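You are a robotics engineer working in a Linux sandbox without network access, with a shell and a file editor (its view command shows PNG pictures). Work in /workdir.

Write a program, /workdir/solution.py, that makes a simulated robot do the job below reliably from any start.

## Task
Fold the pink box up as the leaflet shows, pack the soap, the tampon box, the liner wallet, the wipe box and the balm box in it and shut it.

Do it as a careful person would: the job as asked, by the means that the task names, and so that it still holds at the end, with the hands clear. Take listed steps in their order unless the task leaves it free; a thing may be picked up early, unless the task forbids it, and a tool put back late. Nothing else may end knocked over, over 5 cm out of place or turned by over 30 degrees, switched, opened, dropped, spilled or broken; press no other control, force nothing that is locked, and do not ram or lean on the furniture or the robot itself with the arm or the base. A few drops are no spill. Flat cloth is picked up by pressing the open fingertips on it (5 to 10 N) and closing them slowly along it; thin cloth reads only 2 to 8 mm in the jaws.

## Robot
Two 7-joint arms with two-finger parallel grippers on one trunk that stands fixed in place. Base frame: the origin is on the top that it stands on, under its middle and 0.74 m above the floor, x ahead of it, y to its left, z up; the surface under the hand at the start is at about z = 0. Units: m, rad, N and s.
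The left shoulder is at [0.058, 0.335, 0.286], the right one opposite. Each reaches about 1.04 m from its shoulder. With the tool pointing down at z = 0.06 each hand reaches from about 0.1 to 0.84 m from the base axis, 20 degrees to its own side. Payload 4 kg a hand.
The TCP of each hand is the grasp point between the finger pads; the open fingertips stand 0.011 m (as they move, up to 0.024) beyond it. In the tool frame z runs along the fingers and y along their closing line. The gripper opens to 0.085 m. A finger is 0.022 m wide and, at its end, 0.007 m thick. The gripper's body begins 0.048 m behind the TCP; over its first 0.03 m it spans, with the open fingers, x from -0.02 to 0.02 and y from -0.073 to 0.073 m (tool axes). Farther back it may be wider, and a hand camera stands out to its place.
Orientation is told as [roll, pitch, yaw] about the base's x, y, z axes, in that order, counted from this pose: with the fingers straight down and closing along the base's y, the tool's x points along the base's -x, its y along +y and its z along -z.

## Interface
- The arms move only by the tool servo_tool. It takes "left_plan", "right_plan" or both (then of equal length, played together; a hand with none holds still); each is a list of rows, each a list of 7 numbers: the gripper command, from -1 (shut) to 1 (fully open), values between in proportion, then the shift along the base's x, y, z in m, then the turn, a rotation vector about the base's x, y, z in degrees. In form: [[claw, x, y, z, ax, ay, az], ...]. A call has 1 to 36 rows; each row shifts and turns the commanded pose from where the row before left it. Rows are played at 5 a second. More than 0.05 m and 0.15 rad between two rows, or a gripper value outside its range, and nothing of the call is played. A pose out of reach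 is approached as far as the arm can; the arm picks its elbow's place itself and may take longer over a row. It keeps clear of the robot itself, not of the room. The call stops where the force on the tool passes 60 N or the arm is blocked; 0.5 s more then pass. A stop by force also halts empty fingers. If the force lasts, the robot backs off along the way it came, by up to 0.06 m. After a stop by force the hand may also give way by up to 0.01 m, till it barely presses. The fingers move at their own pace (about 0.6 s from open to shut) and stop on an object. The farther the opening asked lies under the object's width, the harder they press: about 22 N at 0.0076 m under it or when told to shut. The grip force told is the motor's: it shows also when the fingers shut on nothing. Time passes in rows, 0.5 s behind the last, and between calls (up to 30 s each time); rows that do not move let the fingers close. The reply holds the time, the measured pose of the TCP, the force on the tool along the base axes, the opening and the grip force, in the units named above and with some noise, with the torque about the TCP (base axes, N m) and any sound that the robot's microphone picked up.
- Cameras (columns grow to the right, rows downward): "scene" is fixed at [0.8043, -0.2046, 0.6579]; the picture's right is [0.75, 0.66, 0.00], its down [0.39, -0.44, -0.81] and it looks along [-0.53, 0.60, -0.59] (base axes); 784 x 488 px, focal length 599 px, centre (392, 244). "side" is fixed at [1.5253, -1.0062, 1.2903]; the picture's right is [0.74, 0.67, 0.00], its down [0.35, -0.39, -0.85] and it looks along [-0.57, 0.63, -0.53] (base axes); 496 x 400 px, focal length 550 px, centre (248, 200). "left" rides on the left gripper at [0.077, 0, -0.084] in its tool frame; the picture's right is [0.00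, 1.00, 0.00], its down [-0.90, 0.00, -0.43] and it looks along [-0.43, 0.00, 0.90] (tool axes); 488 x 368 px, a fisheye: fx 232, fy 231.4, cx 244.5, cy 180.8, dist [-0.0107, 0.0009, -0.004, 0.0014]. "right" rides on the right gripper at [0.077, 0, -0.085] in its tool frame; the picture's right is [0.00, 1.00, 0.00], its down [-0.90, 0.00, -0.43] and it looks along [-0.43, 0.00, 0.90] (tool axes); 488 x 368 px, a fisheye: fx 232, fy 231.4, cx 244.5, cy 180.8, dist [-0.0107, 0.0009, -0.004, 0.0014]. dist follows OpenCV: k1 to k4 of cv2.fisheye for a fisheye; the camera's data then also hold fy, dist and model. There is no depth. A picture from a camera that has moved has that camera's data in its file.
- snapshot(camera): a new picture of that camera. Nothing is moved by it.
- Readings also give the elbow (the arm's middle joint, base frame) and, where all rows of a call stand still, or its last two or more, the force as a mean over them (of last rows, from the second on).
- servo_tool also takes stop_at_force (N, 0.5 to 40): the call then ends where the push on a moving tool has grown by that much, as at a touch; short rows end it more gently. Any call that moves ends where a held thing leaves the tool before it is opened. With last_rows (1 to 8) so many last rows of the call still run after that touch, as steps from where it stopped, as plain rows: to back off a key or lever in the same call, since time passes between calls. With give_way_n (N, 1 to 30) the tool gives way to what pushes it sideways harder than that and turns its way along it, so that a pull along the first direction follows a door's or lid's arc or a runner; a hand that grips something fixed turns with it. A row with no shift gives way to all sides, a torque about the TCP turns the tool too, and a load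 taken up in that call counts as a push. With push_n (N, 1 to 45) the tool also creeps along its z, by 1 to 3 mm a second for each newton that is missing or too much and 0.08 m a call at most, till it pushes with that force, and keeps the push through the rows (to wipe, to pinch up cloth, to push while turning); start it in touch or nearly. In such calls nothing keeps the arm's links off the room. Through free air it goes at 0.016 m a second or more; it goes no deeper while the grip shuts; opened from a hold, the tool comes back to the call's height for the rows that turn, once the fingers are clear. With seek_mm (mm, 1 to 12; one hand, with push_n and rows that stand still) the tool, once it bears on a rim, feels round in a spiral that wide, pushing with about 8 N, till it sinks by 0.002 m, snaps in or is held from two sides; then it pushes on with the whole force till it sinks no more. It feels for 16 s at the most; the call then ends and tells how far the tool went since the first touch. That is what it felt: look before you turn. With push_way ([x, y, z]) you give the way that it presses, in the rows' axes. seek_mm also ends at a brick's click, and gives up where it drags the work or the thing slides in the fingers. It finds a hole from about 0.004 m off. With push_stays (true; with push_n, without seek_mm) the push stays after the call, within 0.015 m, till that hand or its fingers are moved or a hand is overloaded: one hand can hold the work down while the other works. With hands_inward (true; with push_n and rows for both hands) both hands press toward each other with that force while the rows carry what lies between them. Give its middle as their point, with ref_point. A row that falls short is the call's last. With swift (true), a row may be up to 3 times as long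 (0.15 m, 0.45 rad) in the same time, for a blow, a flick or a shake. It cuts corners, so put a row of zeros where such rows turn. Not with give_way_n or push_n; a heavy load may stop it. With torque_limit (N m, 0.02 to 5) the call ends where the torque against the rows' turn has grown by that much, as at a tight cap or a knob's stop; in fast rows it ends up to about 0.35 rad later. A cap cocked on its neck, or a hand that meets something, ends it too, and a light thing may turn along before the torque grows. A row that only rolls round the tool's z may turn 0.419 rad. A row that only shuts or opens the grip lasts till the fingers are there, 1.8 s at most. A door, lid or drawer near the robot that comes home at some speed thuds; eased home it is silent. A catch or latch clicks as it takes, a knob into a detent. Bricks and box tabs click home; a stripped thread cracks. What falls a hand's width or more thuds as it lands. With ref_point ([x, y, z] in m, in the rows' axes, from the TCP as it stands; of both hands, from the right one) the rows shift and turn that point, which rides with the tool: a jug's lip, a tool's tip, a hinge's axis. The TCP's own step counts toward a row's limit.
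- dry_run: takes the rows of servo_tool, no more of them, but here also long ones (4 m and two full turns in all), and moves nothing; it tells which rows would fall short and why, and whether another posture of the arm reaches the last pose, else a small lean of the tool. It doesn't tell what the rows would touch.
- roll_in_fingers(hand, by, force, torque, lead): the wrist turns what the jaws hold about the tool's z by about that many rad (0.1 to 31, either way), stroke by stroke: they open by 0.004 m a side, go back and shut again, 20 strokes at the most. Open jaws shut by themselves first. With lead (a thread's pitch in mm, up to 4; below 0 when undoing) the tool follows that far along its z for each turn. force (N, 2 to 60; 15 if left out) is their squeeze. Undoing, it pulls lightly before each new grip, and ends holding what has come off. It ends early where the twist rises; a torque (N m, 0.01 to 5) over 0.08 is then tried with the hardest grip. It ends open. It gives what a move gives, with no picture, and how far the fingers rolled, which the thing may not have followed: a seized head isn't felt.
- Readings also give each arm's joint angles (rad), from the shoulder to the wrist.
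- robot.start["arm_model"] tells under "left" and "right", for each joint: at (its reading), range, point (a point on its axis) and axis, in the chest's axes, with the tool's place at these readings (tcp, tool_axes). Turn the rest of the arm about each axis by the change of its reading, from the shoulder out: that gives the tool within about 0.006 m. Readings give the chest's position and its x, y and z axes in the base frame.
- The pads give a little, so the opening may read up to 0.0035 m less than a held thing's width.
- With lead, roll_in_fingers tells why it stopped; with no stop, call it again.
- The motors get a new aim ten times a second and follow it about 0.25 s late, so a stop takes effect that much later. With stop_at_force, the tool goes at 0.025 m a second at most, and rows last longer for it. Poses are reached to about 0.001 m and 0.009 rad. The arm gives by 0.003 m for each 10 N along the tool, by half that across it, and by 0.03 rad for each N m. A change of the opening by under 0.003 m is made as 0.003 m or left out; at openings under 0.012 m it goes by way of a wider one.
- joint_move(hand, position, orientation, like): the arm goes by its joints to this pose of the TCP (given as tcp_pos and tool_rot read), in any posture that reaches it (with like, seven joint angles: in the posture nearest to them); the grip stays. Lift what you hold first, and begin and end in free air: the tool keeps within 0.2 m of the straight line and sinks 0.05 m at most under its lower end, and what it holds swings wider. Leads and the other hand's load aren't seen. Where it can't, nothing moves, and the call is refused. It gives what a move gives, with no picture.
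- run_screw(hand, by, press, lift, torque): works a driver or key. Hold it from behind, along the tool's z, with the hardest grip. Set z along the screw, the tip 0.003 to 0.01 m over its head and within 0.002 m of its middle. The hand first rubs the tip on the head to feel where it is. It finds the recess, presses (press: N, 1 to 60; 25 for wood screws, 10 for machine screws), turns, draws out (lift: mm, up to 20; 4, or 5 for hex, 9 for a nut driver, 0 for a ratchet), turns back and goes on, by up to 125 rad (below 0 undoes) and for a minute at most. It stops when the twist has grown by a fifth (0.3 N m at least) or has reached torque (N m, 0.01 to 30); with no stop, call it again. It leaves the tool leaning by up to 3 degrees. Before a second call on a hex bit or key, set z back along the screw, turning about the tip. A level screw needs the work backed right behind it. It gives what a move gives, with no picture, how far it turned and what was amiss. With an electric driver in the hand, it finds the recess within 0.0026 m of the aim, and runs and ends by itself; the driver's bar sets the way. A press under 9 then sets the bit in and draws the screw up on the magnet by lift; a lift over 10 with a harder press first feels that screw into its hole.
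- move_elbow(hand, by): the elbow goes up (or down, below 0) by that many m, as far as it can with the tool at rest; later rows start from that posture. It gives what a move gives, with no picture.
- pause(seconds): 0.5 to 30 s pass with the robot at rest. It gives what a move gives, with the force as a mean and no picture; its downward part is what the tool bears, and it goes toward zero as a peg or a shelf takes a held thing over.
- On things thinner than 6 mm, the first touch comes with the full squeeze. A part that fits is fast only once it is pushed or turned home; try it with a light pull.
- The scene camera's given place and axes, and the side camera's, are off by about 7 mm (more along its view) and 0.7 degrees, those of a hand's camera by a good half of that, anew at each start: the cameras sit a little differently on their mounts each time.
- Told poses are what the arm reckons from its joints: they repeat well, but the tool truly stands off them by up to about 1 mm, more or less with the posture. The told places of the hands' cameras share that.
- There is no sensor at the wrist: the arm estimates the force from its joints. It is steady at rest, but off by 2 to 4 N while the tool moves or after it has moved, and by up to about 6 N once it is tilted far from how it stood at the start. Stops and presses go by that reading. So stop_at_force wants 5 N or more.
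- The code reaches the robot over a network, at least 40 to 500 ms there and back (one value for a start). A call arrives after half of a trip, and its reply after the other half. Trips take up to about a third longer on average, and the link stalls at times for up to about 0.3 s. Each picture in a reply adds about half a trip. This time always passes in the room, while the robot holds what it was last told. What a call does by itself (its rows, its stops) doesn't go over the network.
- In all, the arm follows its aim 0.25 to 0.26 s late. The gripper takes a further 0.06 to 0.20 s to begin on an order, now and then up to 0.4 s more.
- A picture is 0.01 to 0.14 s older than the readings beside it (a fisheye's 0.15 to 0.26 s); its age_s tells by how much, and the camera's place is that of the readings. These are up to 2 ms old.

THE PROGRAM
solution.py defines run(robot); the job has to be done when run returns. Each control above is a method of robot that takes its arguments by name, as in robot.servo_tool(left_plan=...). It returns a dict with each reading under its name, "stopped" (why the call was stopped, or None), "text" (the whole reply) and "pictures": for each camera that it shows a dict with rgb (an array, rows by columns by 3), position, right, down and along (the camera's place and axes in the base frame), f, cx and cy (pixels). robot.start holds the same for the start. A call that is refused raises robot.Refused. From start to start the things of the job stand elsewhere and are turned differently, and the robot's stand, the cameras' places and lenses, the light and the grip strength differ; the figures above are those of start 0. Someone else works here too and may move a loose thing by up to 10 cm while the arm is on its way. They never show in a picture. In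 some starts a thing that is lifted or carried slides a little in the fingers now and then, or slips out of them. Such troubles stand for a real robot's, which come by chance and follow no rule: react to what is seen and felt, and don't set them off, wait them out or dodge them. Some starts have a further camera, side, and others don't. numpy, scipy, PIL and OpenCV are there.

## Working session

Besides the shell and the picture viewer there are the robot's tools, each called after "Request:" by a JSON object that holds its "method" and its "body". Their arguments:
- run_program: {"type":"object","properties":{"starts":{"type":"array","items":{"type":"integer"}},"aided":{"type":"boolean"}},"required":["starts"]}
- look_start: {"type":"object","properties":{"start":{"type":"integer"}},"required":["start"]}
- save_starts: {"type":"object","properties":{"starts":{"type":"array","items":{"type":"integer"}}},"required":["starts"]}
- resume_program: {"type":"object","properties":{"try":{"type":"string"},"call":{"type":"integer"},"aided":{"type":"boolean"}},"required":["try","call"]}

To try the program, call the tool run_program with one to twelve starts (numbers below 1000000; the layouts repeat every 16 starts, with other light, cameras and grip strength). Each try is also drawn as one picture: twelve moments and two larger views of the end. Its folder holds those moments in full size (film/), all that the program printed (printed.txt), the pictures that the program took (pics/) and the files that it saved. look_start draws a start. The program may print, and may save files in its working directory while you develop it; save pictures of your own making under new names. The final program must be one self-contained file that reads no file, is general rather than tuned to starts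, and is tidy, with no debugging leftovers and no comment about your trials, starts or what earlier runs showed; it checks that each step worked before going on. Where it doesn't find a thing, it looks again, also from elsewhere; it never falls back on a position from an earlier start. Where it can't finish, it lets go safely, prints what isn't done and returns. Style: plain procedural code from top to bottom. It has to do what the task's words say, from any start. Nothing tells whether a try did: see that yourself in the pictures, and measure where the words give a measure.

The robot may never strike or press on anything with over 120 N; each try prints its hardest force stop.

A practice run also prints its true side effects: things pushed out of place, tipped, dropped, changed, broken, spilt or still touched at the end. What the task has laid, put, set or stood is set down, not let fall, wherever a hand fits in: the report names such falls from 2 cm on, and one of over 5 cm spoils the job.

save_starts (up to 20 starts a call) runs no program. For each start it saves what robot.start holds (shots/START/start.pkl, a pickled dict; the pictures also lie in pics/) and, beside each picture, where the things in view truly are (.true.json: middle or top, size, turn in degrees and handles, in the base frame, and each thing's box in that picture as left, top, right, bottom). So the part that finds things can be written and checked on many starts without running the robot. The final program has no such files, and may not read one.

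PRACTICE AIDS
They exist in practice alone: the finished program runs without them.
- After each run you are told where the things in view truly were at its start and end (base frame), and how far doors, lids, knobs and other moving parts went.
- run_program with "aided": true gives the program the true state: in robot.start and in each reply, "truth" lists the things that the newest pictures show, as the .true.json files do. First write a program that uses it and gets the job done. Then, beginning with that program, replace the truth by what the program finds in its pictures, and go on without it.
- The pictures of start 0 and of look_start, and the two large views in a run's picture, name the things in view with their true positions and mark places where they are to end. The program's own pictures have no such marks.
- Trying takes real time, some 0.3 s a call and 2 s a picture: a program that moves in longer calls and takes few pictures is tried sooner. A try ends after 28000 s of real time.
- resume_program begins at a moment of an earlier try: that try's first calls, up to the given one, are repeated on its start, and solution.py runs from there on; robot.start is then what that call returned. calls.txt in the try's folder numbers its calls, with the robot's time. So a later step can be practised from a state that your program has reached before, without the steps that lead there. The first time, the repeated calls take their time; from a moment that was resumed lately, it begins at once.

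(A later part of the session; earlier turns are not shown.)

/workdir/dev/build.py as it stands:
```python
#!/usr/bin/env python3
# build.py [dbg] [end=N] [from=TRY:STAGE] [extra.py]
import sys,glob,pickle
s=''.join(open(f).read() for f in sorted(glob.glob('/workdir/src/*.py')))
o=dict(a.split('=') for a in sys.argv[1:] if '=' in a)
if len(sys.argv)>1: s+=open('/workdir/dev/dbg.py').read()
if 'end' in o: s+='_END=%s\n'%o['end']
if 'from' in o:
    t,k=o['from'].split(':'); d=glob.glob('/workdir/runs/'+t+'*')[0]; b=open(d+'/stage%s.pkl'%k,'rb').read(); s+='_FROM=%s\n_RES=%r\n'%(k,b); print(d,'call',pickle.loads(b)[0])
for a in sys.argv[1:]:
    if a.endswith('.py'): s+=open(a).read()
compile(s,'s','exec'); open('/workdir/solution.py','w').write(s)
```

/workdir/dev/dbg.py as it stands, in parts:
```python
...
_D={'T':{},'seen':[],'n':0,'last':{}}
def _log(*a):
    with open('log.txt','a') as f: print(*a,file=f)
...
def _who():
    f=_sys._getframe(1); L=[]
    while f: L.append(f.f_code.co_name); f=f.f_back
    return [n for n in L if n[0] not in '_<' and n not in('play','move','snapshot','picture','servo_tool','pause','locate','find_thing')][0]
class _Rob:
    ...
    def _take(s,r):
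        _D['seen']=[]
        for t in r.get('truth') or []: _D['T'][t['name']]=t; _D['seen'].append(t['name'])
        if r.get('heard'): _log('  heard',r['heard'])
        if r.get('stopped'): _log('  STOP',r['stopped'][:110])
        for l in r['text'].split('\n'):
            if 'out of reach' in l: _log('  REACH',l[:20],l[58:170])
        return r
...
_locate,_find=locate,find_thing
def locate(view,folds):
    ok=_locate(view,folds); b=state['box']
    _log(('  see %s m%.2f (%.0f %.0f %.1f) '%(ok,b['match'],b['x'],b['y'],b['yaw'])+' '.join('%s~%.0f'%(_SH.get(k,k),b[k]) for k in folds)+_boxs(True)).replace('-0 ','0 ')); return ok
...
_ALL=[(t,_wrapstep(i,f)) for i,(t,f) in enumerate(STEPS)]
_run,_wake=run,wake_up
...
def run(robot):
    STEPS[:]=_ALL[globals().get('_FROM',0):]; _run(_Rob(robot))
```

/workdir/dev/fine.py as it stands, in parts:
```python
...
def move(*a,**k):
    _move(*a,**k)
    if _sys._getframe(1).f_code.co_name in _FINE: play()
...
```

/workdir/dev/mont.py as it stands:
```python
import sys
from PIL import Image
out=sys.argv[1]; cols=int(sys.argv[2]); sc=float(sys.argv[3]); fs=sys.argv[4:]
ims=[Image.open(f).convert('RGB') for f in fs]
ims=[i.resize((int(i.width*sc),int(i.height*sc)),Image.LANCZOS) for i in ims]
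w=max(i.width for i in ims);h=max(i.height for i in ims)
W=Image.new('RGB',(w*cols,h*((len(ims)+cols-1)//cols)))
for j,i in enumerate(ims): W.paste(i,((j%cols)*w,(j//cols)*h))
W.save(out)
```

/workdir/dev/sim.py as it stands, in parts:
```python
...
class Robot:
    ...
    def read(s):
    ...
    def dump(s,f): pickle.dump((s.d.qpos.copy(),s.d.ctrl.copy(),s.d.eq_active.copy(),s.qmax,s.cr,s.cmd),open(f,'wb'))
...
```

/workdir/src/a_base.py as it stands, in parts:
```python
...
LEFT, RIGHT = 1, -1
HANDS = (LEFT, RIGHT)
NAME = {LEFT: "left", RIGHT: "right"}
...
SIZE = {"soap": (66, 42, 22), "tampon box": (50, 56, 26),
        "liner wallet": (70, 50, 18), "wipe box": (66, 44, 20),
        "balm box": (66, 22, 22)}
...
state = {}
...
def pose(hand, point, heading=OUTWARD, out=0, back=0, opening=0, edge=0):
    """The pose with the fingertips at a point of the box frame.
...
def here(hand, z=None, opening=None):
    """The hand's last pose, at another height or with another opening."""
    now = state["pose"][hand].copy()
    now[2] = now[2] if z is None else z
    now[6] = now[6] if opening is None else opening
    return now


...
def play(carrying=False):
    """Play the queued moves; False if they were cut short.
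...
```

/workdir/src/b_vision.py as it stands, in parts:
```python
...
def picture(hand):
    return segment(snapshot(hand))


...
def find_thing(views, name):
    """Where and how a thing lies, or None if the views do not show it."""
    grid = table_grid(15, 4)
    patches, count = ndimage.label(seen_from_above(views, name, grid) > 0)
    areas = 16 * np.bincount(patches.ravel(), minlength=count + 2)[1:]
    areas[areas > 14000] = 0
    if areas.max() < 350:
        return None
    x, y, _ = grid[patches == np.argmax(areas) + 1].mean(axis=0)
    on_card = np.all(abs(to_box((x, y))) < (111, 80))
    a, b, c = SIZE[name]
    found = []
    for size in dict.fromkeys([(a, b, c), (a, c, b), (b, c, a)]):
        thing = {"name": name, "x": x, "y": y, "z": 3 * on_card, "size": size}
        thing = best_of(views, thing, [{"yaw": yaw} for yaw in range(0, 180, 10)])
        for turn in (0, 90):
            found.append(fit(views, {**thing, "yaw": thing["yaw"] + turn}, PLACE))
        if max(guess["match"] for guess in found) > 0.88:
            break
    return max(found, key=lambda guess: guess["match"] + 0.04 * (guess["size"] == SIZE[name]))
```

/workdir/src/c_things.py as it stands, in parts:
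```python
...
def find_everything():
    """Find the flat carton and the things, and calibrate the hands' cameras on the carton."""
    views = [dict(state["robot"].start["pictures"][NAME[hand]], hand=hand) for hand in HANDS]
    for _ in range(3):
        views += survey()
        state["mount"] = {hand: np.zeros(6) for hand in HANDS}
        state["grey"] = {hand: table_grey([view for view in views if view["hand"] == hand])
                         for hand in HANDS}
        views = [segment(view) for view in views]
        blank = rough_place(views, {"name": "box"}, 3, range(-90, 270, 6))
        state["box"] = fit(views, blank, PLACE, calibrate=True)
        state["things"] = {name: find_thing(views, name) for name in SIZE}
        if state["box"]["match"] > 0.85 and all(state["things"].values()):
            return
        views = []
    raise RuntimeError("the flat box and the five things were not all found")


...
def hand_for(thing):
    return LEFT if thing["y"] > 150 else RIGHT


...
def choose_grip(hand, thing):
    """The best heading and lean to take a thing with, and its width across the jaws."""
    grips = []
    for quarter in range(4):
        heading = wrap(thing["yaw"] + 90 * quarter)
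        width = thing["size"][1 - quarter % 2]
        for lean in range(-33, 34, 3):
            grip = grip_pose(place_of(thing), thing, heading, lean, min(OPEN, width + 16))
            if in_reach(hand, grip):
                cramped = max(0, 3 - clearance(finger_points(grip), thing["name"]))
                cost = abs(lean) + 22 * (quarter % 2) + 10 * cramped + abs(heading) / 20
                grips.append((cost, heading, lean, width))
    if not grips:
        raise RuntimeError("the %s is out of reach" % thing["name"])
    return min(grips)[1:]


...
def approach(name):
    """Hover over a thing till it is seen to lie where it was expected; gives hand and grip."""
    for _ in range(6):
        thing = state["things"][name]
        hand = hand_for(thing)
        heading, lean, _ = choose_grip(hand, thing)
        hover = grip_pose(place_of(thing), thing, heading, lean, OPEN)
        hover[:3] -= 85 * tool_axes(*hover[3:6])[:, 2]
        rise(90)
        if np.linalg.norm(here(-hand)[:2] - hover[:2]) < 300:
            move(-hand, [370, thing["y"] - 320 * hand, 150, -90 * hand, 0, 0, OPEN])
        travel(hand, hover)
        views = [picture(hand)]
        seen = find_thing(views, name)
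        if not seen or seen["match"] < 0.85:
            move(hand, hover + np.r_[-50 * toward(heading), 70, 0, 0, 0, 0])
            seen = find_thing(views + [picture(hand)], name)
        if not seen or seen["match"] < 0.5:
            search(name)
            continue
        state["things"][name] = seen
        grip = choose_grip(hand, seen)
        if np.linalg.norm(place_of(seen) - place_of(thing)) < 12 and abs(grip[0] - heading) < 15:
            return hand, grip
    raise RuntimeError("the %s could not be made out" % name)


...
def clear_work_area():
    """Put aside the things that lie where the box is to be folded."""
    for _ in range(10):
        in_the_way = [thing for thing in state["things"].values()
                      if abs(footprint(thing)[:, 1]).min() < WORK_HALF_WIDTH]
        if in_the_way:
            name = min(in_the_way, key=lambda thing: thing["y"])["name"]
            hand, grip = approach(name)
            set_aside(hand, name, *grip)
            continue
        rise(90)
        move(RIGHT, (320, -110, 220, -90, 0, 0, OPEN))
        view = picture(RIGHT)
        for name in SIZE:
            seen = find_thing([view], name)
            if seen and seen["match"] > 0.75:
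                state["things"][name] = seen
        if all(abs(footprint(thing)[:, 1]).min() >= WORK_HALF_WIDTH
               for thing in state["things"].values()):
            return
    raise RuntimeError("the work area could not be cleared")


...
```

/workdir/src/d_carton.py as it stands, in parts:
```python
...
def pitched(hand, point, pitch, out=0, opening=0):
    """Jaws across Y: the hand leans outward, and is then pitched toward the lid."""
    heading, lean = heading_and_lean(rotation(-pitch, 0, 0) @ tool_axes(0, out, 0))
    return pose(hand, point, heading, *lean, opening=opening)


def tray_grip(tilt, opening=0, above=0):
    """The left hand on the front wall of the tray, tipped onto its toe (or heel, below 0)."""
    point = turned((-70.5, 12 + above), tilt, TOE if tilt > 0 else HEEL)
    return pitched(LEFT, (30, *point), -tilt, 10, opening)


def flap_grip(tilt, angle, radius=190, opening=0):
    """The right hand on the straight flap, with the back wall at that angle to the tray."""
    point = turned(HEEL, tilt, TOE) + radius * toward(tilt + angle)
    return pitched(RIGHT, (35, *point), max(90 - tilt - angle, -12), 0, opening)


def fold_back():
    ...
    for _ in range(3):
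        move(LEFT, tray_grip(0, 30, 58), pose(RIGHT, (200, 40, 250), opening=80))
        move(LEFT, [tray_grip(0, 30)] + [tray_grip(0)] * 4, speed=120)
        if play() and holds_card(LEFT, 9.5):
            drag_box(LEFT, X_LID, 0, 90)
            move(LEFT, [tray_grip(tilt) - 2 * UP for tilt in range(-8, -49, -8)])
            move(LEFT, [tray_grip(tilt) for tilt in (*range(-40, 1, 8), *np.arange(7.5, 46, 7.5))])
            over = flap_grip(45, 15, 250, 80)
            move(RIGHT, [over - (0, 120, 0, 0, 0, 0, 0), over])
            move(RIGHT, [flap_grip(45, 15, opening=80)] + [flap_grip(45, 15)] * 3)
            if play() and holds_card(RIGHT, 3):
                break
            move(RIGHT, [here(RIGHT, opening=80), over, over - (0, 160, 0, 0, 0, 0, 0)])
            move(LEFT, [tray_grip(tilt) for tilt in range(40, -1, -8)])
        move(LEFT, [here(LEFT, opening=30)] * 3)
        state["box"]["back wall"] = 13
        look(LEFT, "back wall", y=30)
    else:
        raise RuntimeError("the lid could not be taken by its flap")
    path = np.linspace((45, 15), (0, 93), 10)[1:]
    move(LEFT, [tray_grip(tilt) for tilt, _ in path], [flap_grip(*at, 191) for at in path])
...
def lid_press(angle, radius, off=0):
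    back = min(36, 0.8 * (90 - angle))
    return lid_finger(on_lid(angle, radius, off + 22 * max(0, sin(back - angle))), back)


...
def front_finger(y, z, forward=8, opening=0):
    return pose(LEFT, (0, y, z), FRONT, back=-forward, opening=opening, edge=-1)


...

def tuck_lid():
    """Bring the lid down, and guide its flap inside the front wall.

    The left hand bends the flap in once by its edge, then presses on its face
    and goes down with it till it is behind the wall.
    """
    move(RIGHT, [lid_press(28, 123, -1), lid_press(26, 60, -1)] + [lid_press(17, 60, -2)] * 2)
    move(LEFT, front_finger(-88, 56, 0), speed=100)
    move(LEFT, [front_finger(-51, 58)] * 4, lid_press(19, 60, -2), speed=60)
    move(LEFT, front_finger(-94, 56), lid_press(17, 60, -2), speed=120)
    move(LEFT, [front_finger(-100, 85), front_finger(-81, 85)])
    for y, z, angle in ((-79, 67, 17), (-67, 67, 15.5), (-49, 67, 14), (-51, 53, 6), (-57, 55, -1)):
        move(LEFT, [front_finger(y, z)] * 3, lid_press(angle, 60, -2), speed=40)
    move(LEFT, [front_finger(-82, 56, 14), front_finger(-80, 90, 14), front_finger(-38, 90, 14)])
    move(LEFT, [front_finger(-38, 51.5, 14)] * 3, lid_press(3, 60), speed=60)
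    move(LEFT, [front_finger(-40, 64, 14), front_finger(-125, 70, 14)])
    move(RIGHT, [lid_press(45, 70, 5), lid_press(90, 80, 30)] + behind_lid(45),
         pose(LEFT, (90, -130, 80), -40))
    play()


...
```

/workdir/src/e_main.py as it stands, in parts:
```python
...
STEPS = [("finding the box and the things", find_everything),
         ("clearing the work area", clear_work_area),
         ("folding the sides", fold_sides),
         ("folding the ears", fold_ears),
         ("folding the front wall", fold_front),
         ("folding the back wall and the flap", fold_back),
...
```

View /workdir/runs/032_start6/film.png

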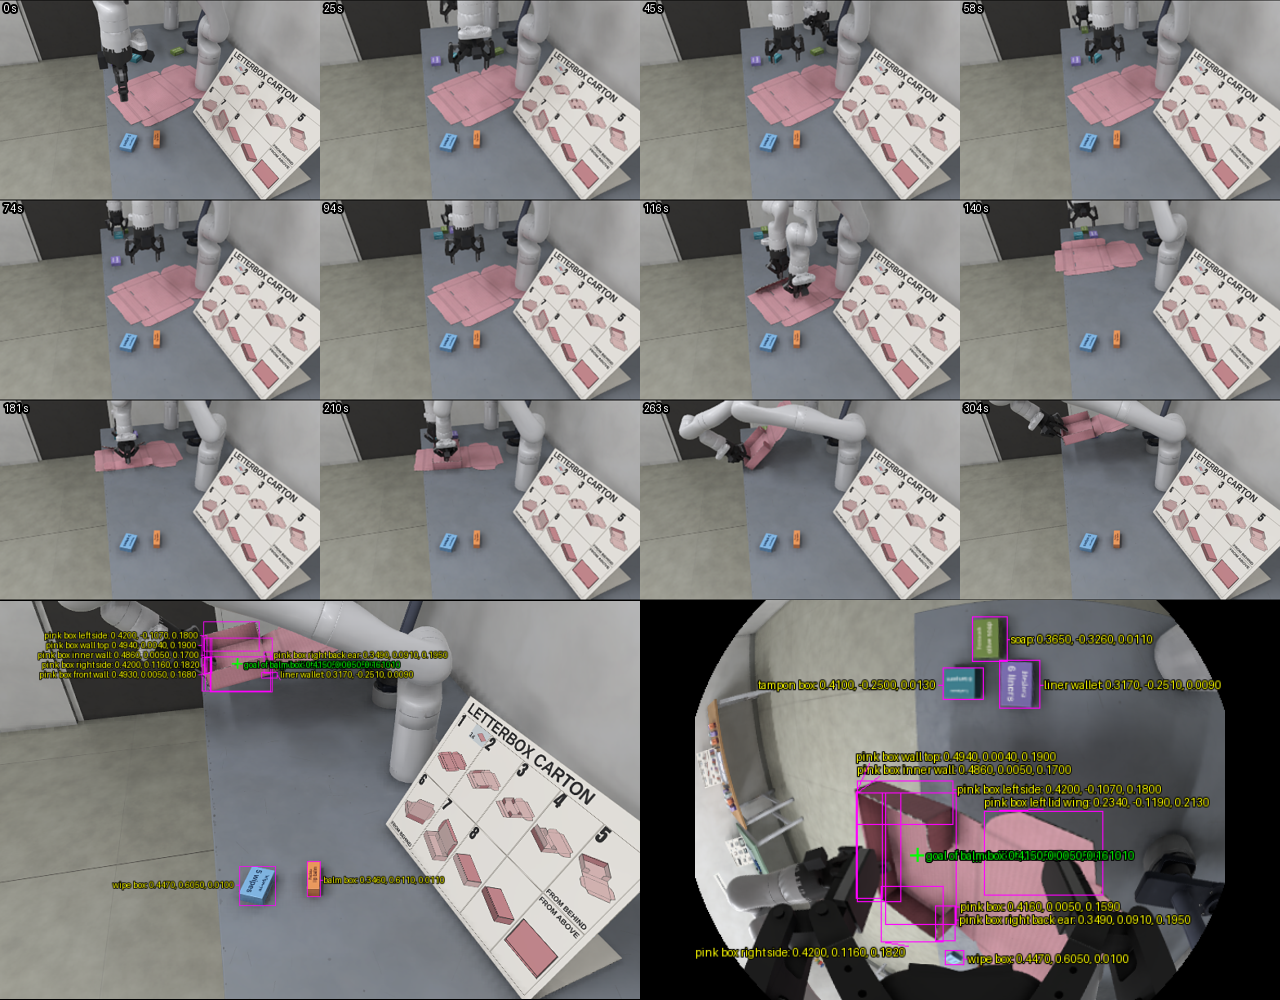

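```bash
cd /workdir && ls shots/6/pics shots/6 runs/032_start10/film | head -40; ls runs/032_start10/pics | tail -32 | grep png | tr '\n' ' '; python3 dev/mont.py /tmp/m.png 2 0.8 shots/6/pics/*scene.png shots/4/pics/*scene.png
```

```text
runs/032_start10/film:
00_0s.png
01_33s.png
02_55s.png
03_80s.png
04_107s.png
05_140s.png
06_187s.png
07_244s.png
08_287s.png
09_358s.png
10_425s.png
11_505s.png

shots/6:
pics
start.pkl

shots/6/pics:
000_left.json
000_left.png
000_left.true.json
000_right.json
000_right.png
000_right.true.json
000_scene.json
000_scene.png
000_scene.true.json
000_side.json
000_side.png
000_side.true.json
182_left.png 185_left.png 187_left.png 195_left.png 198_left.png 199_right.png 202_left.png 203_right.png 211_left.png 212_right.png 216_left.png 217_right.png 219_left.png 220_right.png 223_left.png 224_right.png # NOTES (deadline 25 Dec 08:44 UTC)
```

View /tmp/m.png

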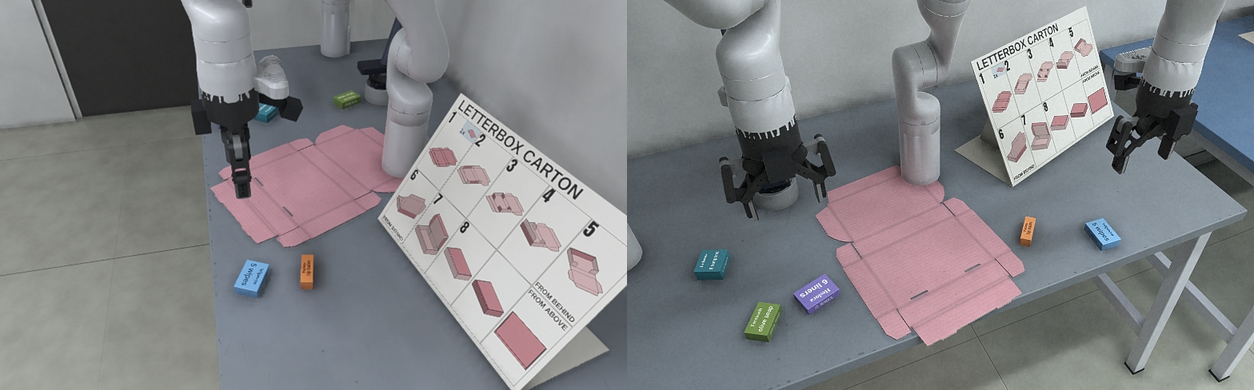

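```bash
cd /workdir && cut -c1-130 runs/032_start10/log.txt | sed -n '/== 1/,/== 3/p;/== 7/,/== 8/p' | grep -vE "pick_up|put_down" ; grep -c heard runs/032_*/log.txt;  grep -h -A1 heard runs/032_*/log.txt | cut -c1-40
```

```text
== 1 clear_work_area call 9 t 11 cpu 6
  approach line: (185 -209 123) h18 m0.96 err(-2 0 -1) z9
[15|28] set_aside R(-473 -61 42|2 1 0|w49)
  approach tamp: (395 -187 125) h26 m0.91 err(-1 0 -0) z13
  recover tamp: (470 -121 153) h56 m0.58 err(-9 -14 27) z13
  search tamp: (478 -110 126) h26 m0.92 err(-1 -3 0) z13
  approach tamp: (479 -107 126) h26 m0.95 err(0 0 0) z13
[37|70] set_aside R(-401 -109 47|1 1 -2|w55)
  approach soap: (299 -105 157) h22 m0.96 err(-2 0 -0) z11
[44|83] set_aside R(-396 -14 42|3 1 -3|w42)
  clear_work_area soap: (312 -256 90) h22 m0.94 err(-1 -3 0) z11
  clear_work_area tamp: (408 -252 91) h26 m0.94 err(0 -1 1) z13
  clear_work_area line: (363 -325 91) h18 m0.84 err(-1 0 1) z9
  clear_work_area wipe: (154 368 73) h20 m0.89 err(1 5 0) z10
  clear_work_area balm: (321 383 32) h66 m0.84 err(18 -9 73) z11
== 2 fold_sides call 47 t 88 cpu 10
  see True m0.99 (278 143 93.1)  box(1 -1 y0.2)
[50|101] fold_side L(25 -1 4|6 1 45|w0) R(-106 1 28|-3 3 3|w0) LS=123
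[51|104] fold_side LS=66
  see True m0.99 (278 144 93.0) LS~65 box(0 -1 y0.3)
[54|114] bring_box R(-119 21 15|2 0 1|w3)
[55|117] bring_box R(-119 21 15|4 0 2|w3) box(-1 -3 y-0.4)
[56|122] look box(-1 -3 y-0.4)
  see True m0.99 (389 -3 89.4) LS~64 box(2 1 y0.1)
[58|131] fold_side L(103 -1 23|6 1 5|w0) R(-26 2 5|-8 7 30|w0) RS=136 RFE=-3 RBE=-3
[59|133] fold_side RS=70 RFE=0 RBE=-0
  see True m0.99 (389 -3 89.4) RS~70 box(2 1 y0.4)
[62|140] fold_sides L(100 -1 22|10 2 11|w0) R(-100 1 22|-9 3 12|w0) LS=139 RS=139 LFE=-4 RFE=-4 LBE=-4 RBE=-4
[64|164] look LS=86 RS=86 LFE=-7 RFE=-6 LBE=-7 RBE=-6
  see True m0.99 (390 -5 89.2) RS~85 LS~86 box(2 2 y0.3)
== 3 fold_ears call 65 t 164 cpu 12
== 7 pack_things call 96 t 279 cpu 16
  see True m0.99 (397 -5 88.8) BW~14 FL~43 box(1 -2 y0.4)
  approach soap: (313 -255 90) h22 m0.98 err(0 -2 -0) z11
  approach soap: (313 -256 90) h22 m0.97 err(0 -3 -0) z11
[106|303] pack R(-7 -20 66|1 2 -1|w42)
  see True m0.99 (398 -4 89.3)  box(0 -1 y0.0)
  pack soap: (418 -16 88) h22 m0.93 err(1 0 -1) z14
  approach tamp: (405 -254 -2) h26 m0.85 err(-3 -3 88) z13
  approach tamp: (408 -251 90) h26 m0.87 err(0 0 -0) z13
  approach tamp: (408 -253 90) h26 m0.96 err(0 -2 -0) z13
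  see True m0.96 (398 -4 88.9)  box(0 -1 y0.2)
  pack tamp: (409 -75 89) h26 m0.80 err(0 1 -0) z16
  approach line: (365 -326 90) h18 m0.98 err(1 -1 -0) z9
  approach line: (364 -327 90) h18 m0.98 err(0 -2 -0) z9
[130|356] pack R(48 42 63|0 2 -1|w49)
  see True m0.99 (397 -5 89.7)  box(1 -2 y-0.4)
  pack line: (363 45 89) h18 m0.98 err(-1 0 0) z12
  approach wipe: (153 362 72) h20 m0.98 err(0 -1 -1) z10
[139|375] set_aside L(484 26 42|0 1 0|w65)
  approach wipe: (371 480 90) h20 m0.97 err(0 0 0) z10
[146|392] pack L(-34 40 64|0 0 -2|w43)
  see True m0.98 (400 -6 88.8)  box(2 1 y0.3)
  pack wipe: (365 -38 90) h20 m0.92 err(2 -2 -0) z13
  STOP stopped in row 13 (left hand): the arm was blocked (arm near the other arm); the commanded pose is now the mea
[150|402] approach L(314 41 111|-1 1 0|w85) R(-292 28 109|1 2 -2|w85)
  approach balm: (304 391 139) h22 m0.97 err(1 -1 -0) z11
  approach balm: (303 391 138) h22 m0.94 err(0 -1 -1) z11
[157|420] pack L(68 -23 68|1 0 -1|w22)
  see True m0.96 (400 -6 89.5)  box(2 1 y-0.2)
  pack balm: (426 55 88) h22 m0.97 err(2 -1 -1) z14
== 8 shut_lid call 161 t 428 cpu 21
runs/032_start1/log.txt:1
runs/032_start10/log.txt:1
runs/032_start13/log.txt:1
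runs/032_start14/log.txt:1
runs/032_start3/log.txt:0
runs/032_start6/log.txt:1
  heard click, click
[69|223] seat_tabs L(61 -75 49|1 1 18|w0
--
  heard click, click
[77|216] seat_tabs L(59 -74 48|1 3 17|w0
--
  heard click, click
[63|193] seat_tabs L(60 -76 50|2 0 19|w0
--
  heard click, click
[65|216] seat_tabs L(62 -74 49|5 5 19|w0
--
  heard click, click
[72|245] seat_tabs L(60 -75 49|4 2 17|w0
```

```bash
cd /workdir && cat dev/fine.py
python3 - <<'E'
p='src/c_things.py'; s=open(p).read()
s=s.replace('''                cost = abs(lean) + 22 * (quarter % 2) + 10 * cramped + abs(heading) / 20
''','''                turn = abs(heading - here(hand)[3])
                cost = abs(lean) + 22 * (quarter % 2) + 10 * cramped + turn / 20
''')
s=s.replace('''        if not seen or seen["match"] < 0.85:
            move(hand, hover''','''        if not seen or seen["match"] < 0.85 or seen["size"] != SIZE[name]:
            move(hand, hover''')
s=s.replace('''            if seen and seen["match"] > 0.75:
''','''            if seen and seen["match"] > 0.75 and hand_for(seen) == RIGHT:
''')
open(p,'w').write(s)
p='src/b_vision.py'; s=open(p).read()
s=s.replace('0.04 * (guess','0.08 * (guess')
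open(p,'w').write(s)
p='src/d_carton.py'; s=open(p).read()
s=s.replace('''    return pitched(RIGHT, (35, *point), max(90 - tilt - angle, -12), 0, opening)''','''    return pitched(RIGHT, (35, *point), np.clip(90 - tilt - angle, -12, 18), 0, opening)''')
s=s.replace('''            move(RIGHT, [over - (0, 120, 0, 0, 0, 0, 0), over])''','''            beside = pose(RIGHT, (110, 80, 340), opening=80)
            move(RIGHT, [beside, over])''')
s=s.replace('''[here(RIGHT, opening=80), over, over - (0, 160, 0, 0, 0, 0, 0)])''','''[here(RIGHT, opening=80), over, beside, waiting])''')
s=s.replace('''    for _ in range(3):
        move(LEFT, tray_grip(0, 30, 58), pose(RIGHT, (200, 40, 250), opening=80))''','''    for _ in range(3):
        waiting = pose(RIGHT, (200, 0, 250), opening=80)
        move(LEFT, tray_grip(0, 30, 58), waiting)''')
s=s.replace('''    move(LEFT, front_finger(-88, 56, 0), speed=100)
''','''    state["box"].update({"back wall": 90, "lid": 73})
    peek()
    move(LEFT, front_finger(-88, 56, 0), speed=100)
''')
s=s.replace('''    move(LEFT, [front_finger(-100, 85), front_finger(-81, 85)])
''','''    move(LEFT, front_finger(-100, 85))
    peek()
    move(LEFT, front_finger(-81, 85))
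''')
s=s.replace('''lid_press(angle, 60, -2), speed=40)
''','''lid_press(angle, 60, -2), speed=40)
        if y == -49:
            peek()
''')
s=s.replace('''def tuck_lid():''','''def peek():
    box = state["box"]
    locate(picture(LEFT), ("lid", "flap"))
    state["box"] = box


def tuck_lid():''')
open(p,'w').write(s)
p='dev/dbg.py'; s=open(p).read()
s=s.replace('''        if r.get('heard'): _log(''','''        with open('rec.pkl','ab') as f: _pk.dump(dict({k:v for k,v in r.items() if k not in('pictures','text','arm_model')},n=_D['n'],who=_who(),st={k:state.get(k) for k in('aim','pose','box','shoulder')}),f)
        if r.get('heard'): _log(''')
s=s.replace('''def locate(view,folds):
''','''def _keep(view):
    with open('views.pkl','ab') as f: _pk.dump(dict(n=_D['n'],who=_who(),view={k:(cv2.imencode('.png',v)[1] if k=='rgb' else v) for k,v in view.items() if k not in('masks','glare','hidden')},st={k:state.get(k) for k in('box','mount','grey','things')},T=_D['T'],seen=_D['seen']),f)
_snap=snapshot
def snapshot(hand):
    v=_snap(hand); _keep(v); return v
def locate(view,folds):
''')
s=s.replace('''    STEPS[:]=_ALL[globals().get('_FROM',0):]; _run(_Rob(robot))''','''    STEPS[:]=_ALL[globals().get('_FROM',0):]; r=_Rob(robot); _run(r)
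    if '_ELBOW' in globals():
        for h in HANDS: r._take(robot.move_elbow(hand=NAME[h],by=0.2))''')
open(p,'w').write(s)
E
cat > /tmp/x.py <<'E'
_FINE=['sweep_ears','roll_front','swing_lid','tuck_lid']; _ELBOW=1
E
grep -n "_FINE" dev/fine.py; dev/build.py dbg dev/fine.py /tmp/x.py
```

```text
_move=move
def move(*a,**k):
    _move(*a,**k)
    if _sys._getframe(1).f_code.co_name in _FINE: play()
_FINE=('tuck_lid','swing_lid')
4:    if _sys._getframe(1).f_code.co_name in _FINE: play()
5:_FINE=('tuck_lid','swing_lid')
```

```bash
cd /workdir && cat > dev/fine.py <<'E'
_move=move
def move(hand,path,other=None,speed=220):
    if _sys._getframe(1).f_code.co_name not in _FINE: return _move(hand,path,other,speed)
    P=np.atleast_2d(np.array(path,float))
    if other is None and speed<=170:
        for i,p in enumerate(P):
            _move(hand,p,None,speed)
            if i==len(P)-1 or abs(P[i+1]-p).max()>0: play()
    else: _move(hand,path,other,speed); play()
_FINE=('tuck_lid','swing_lid')
E
dev/build.py dbg dev/fine.py /tmp/x.py
```

```text
(no output)
```

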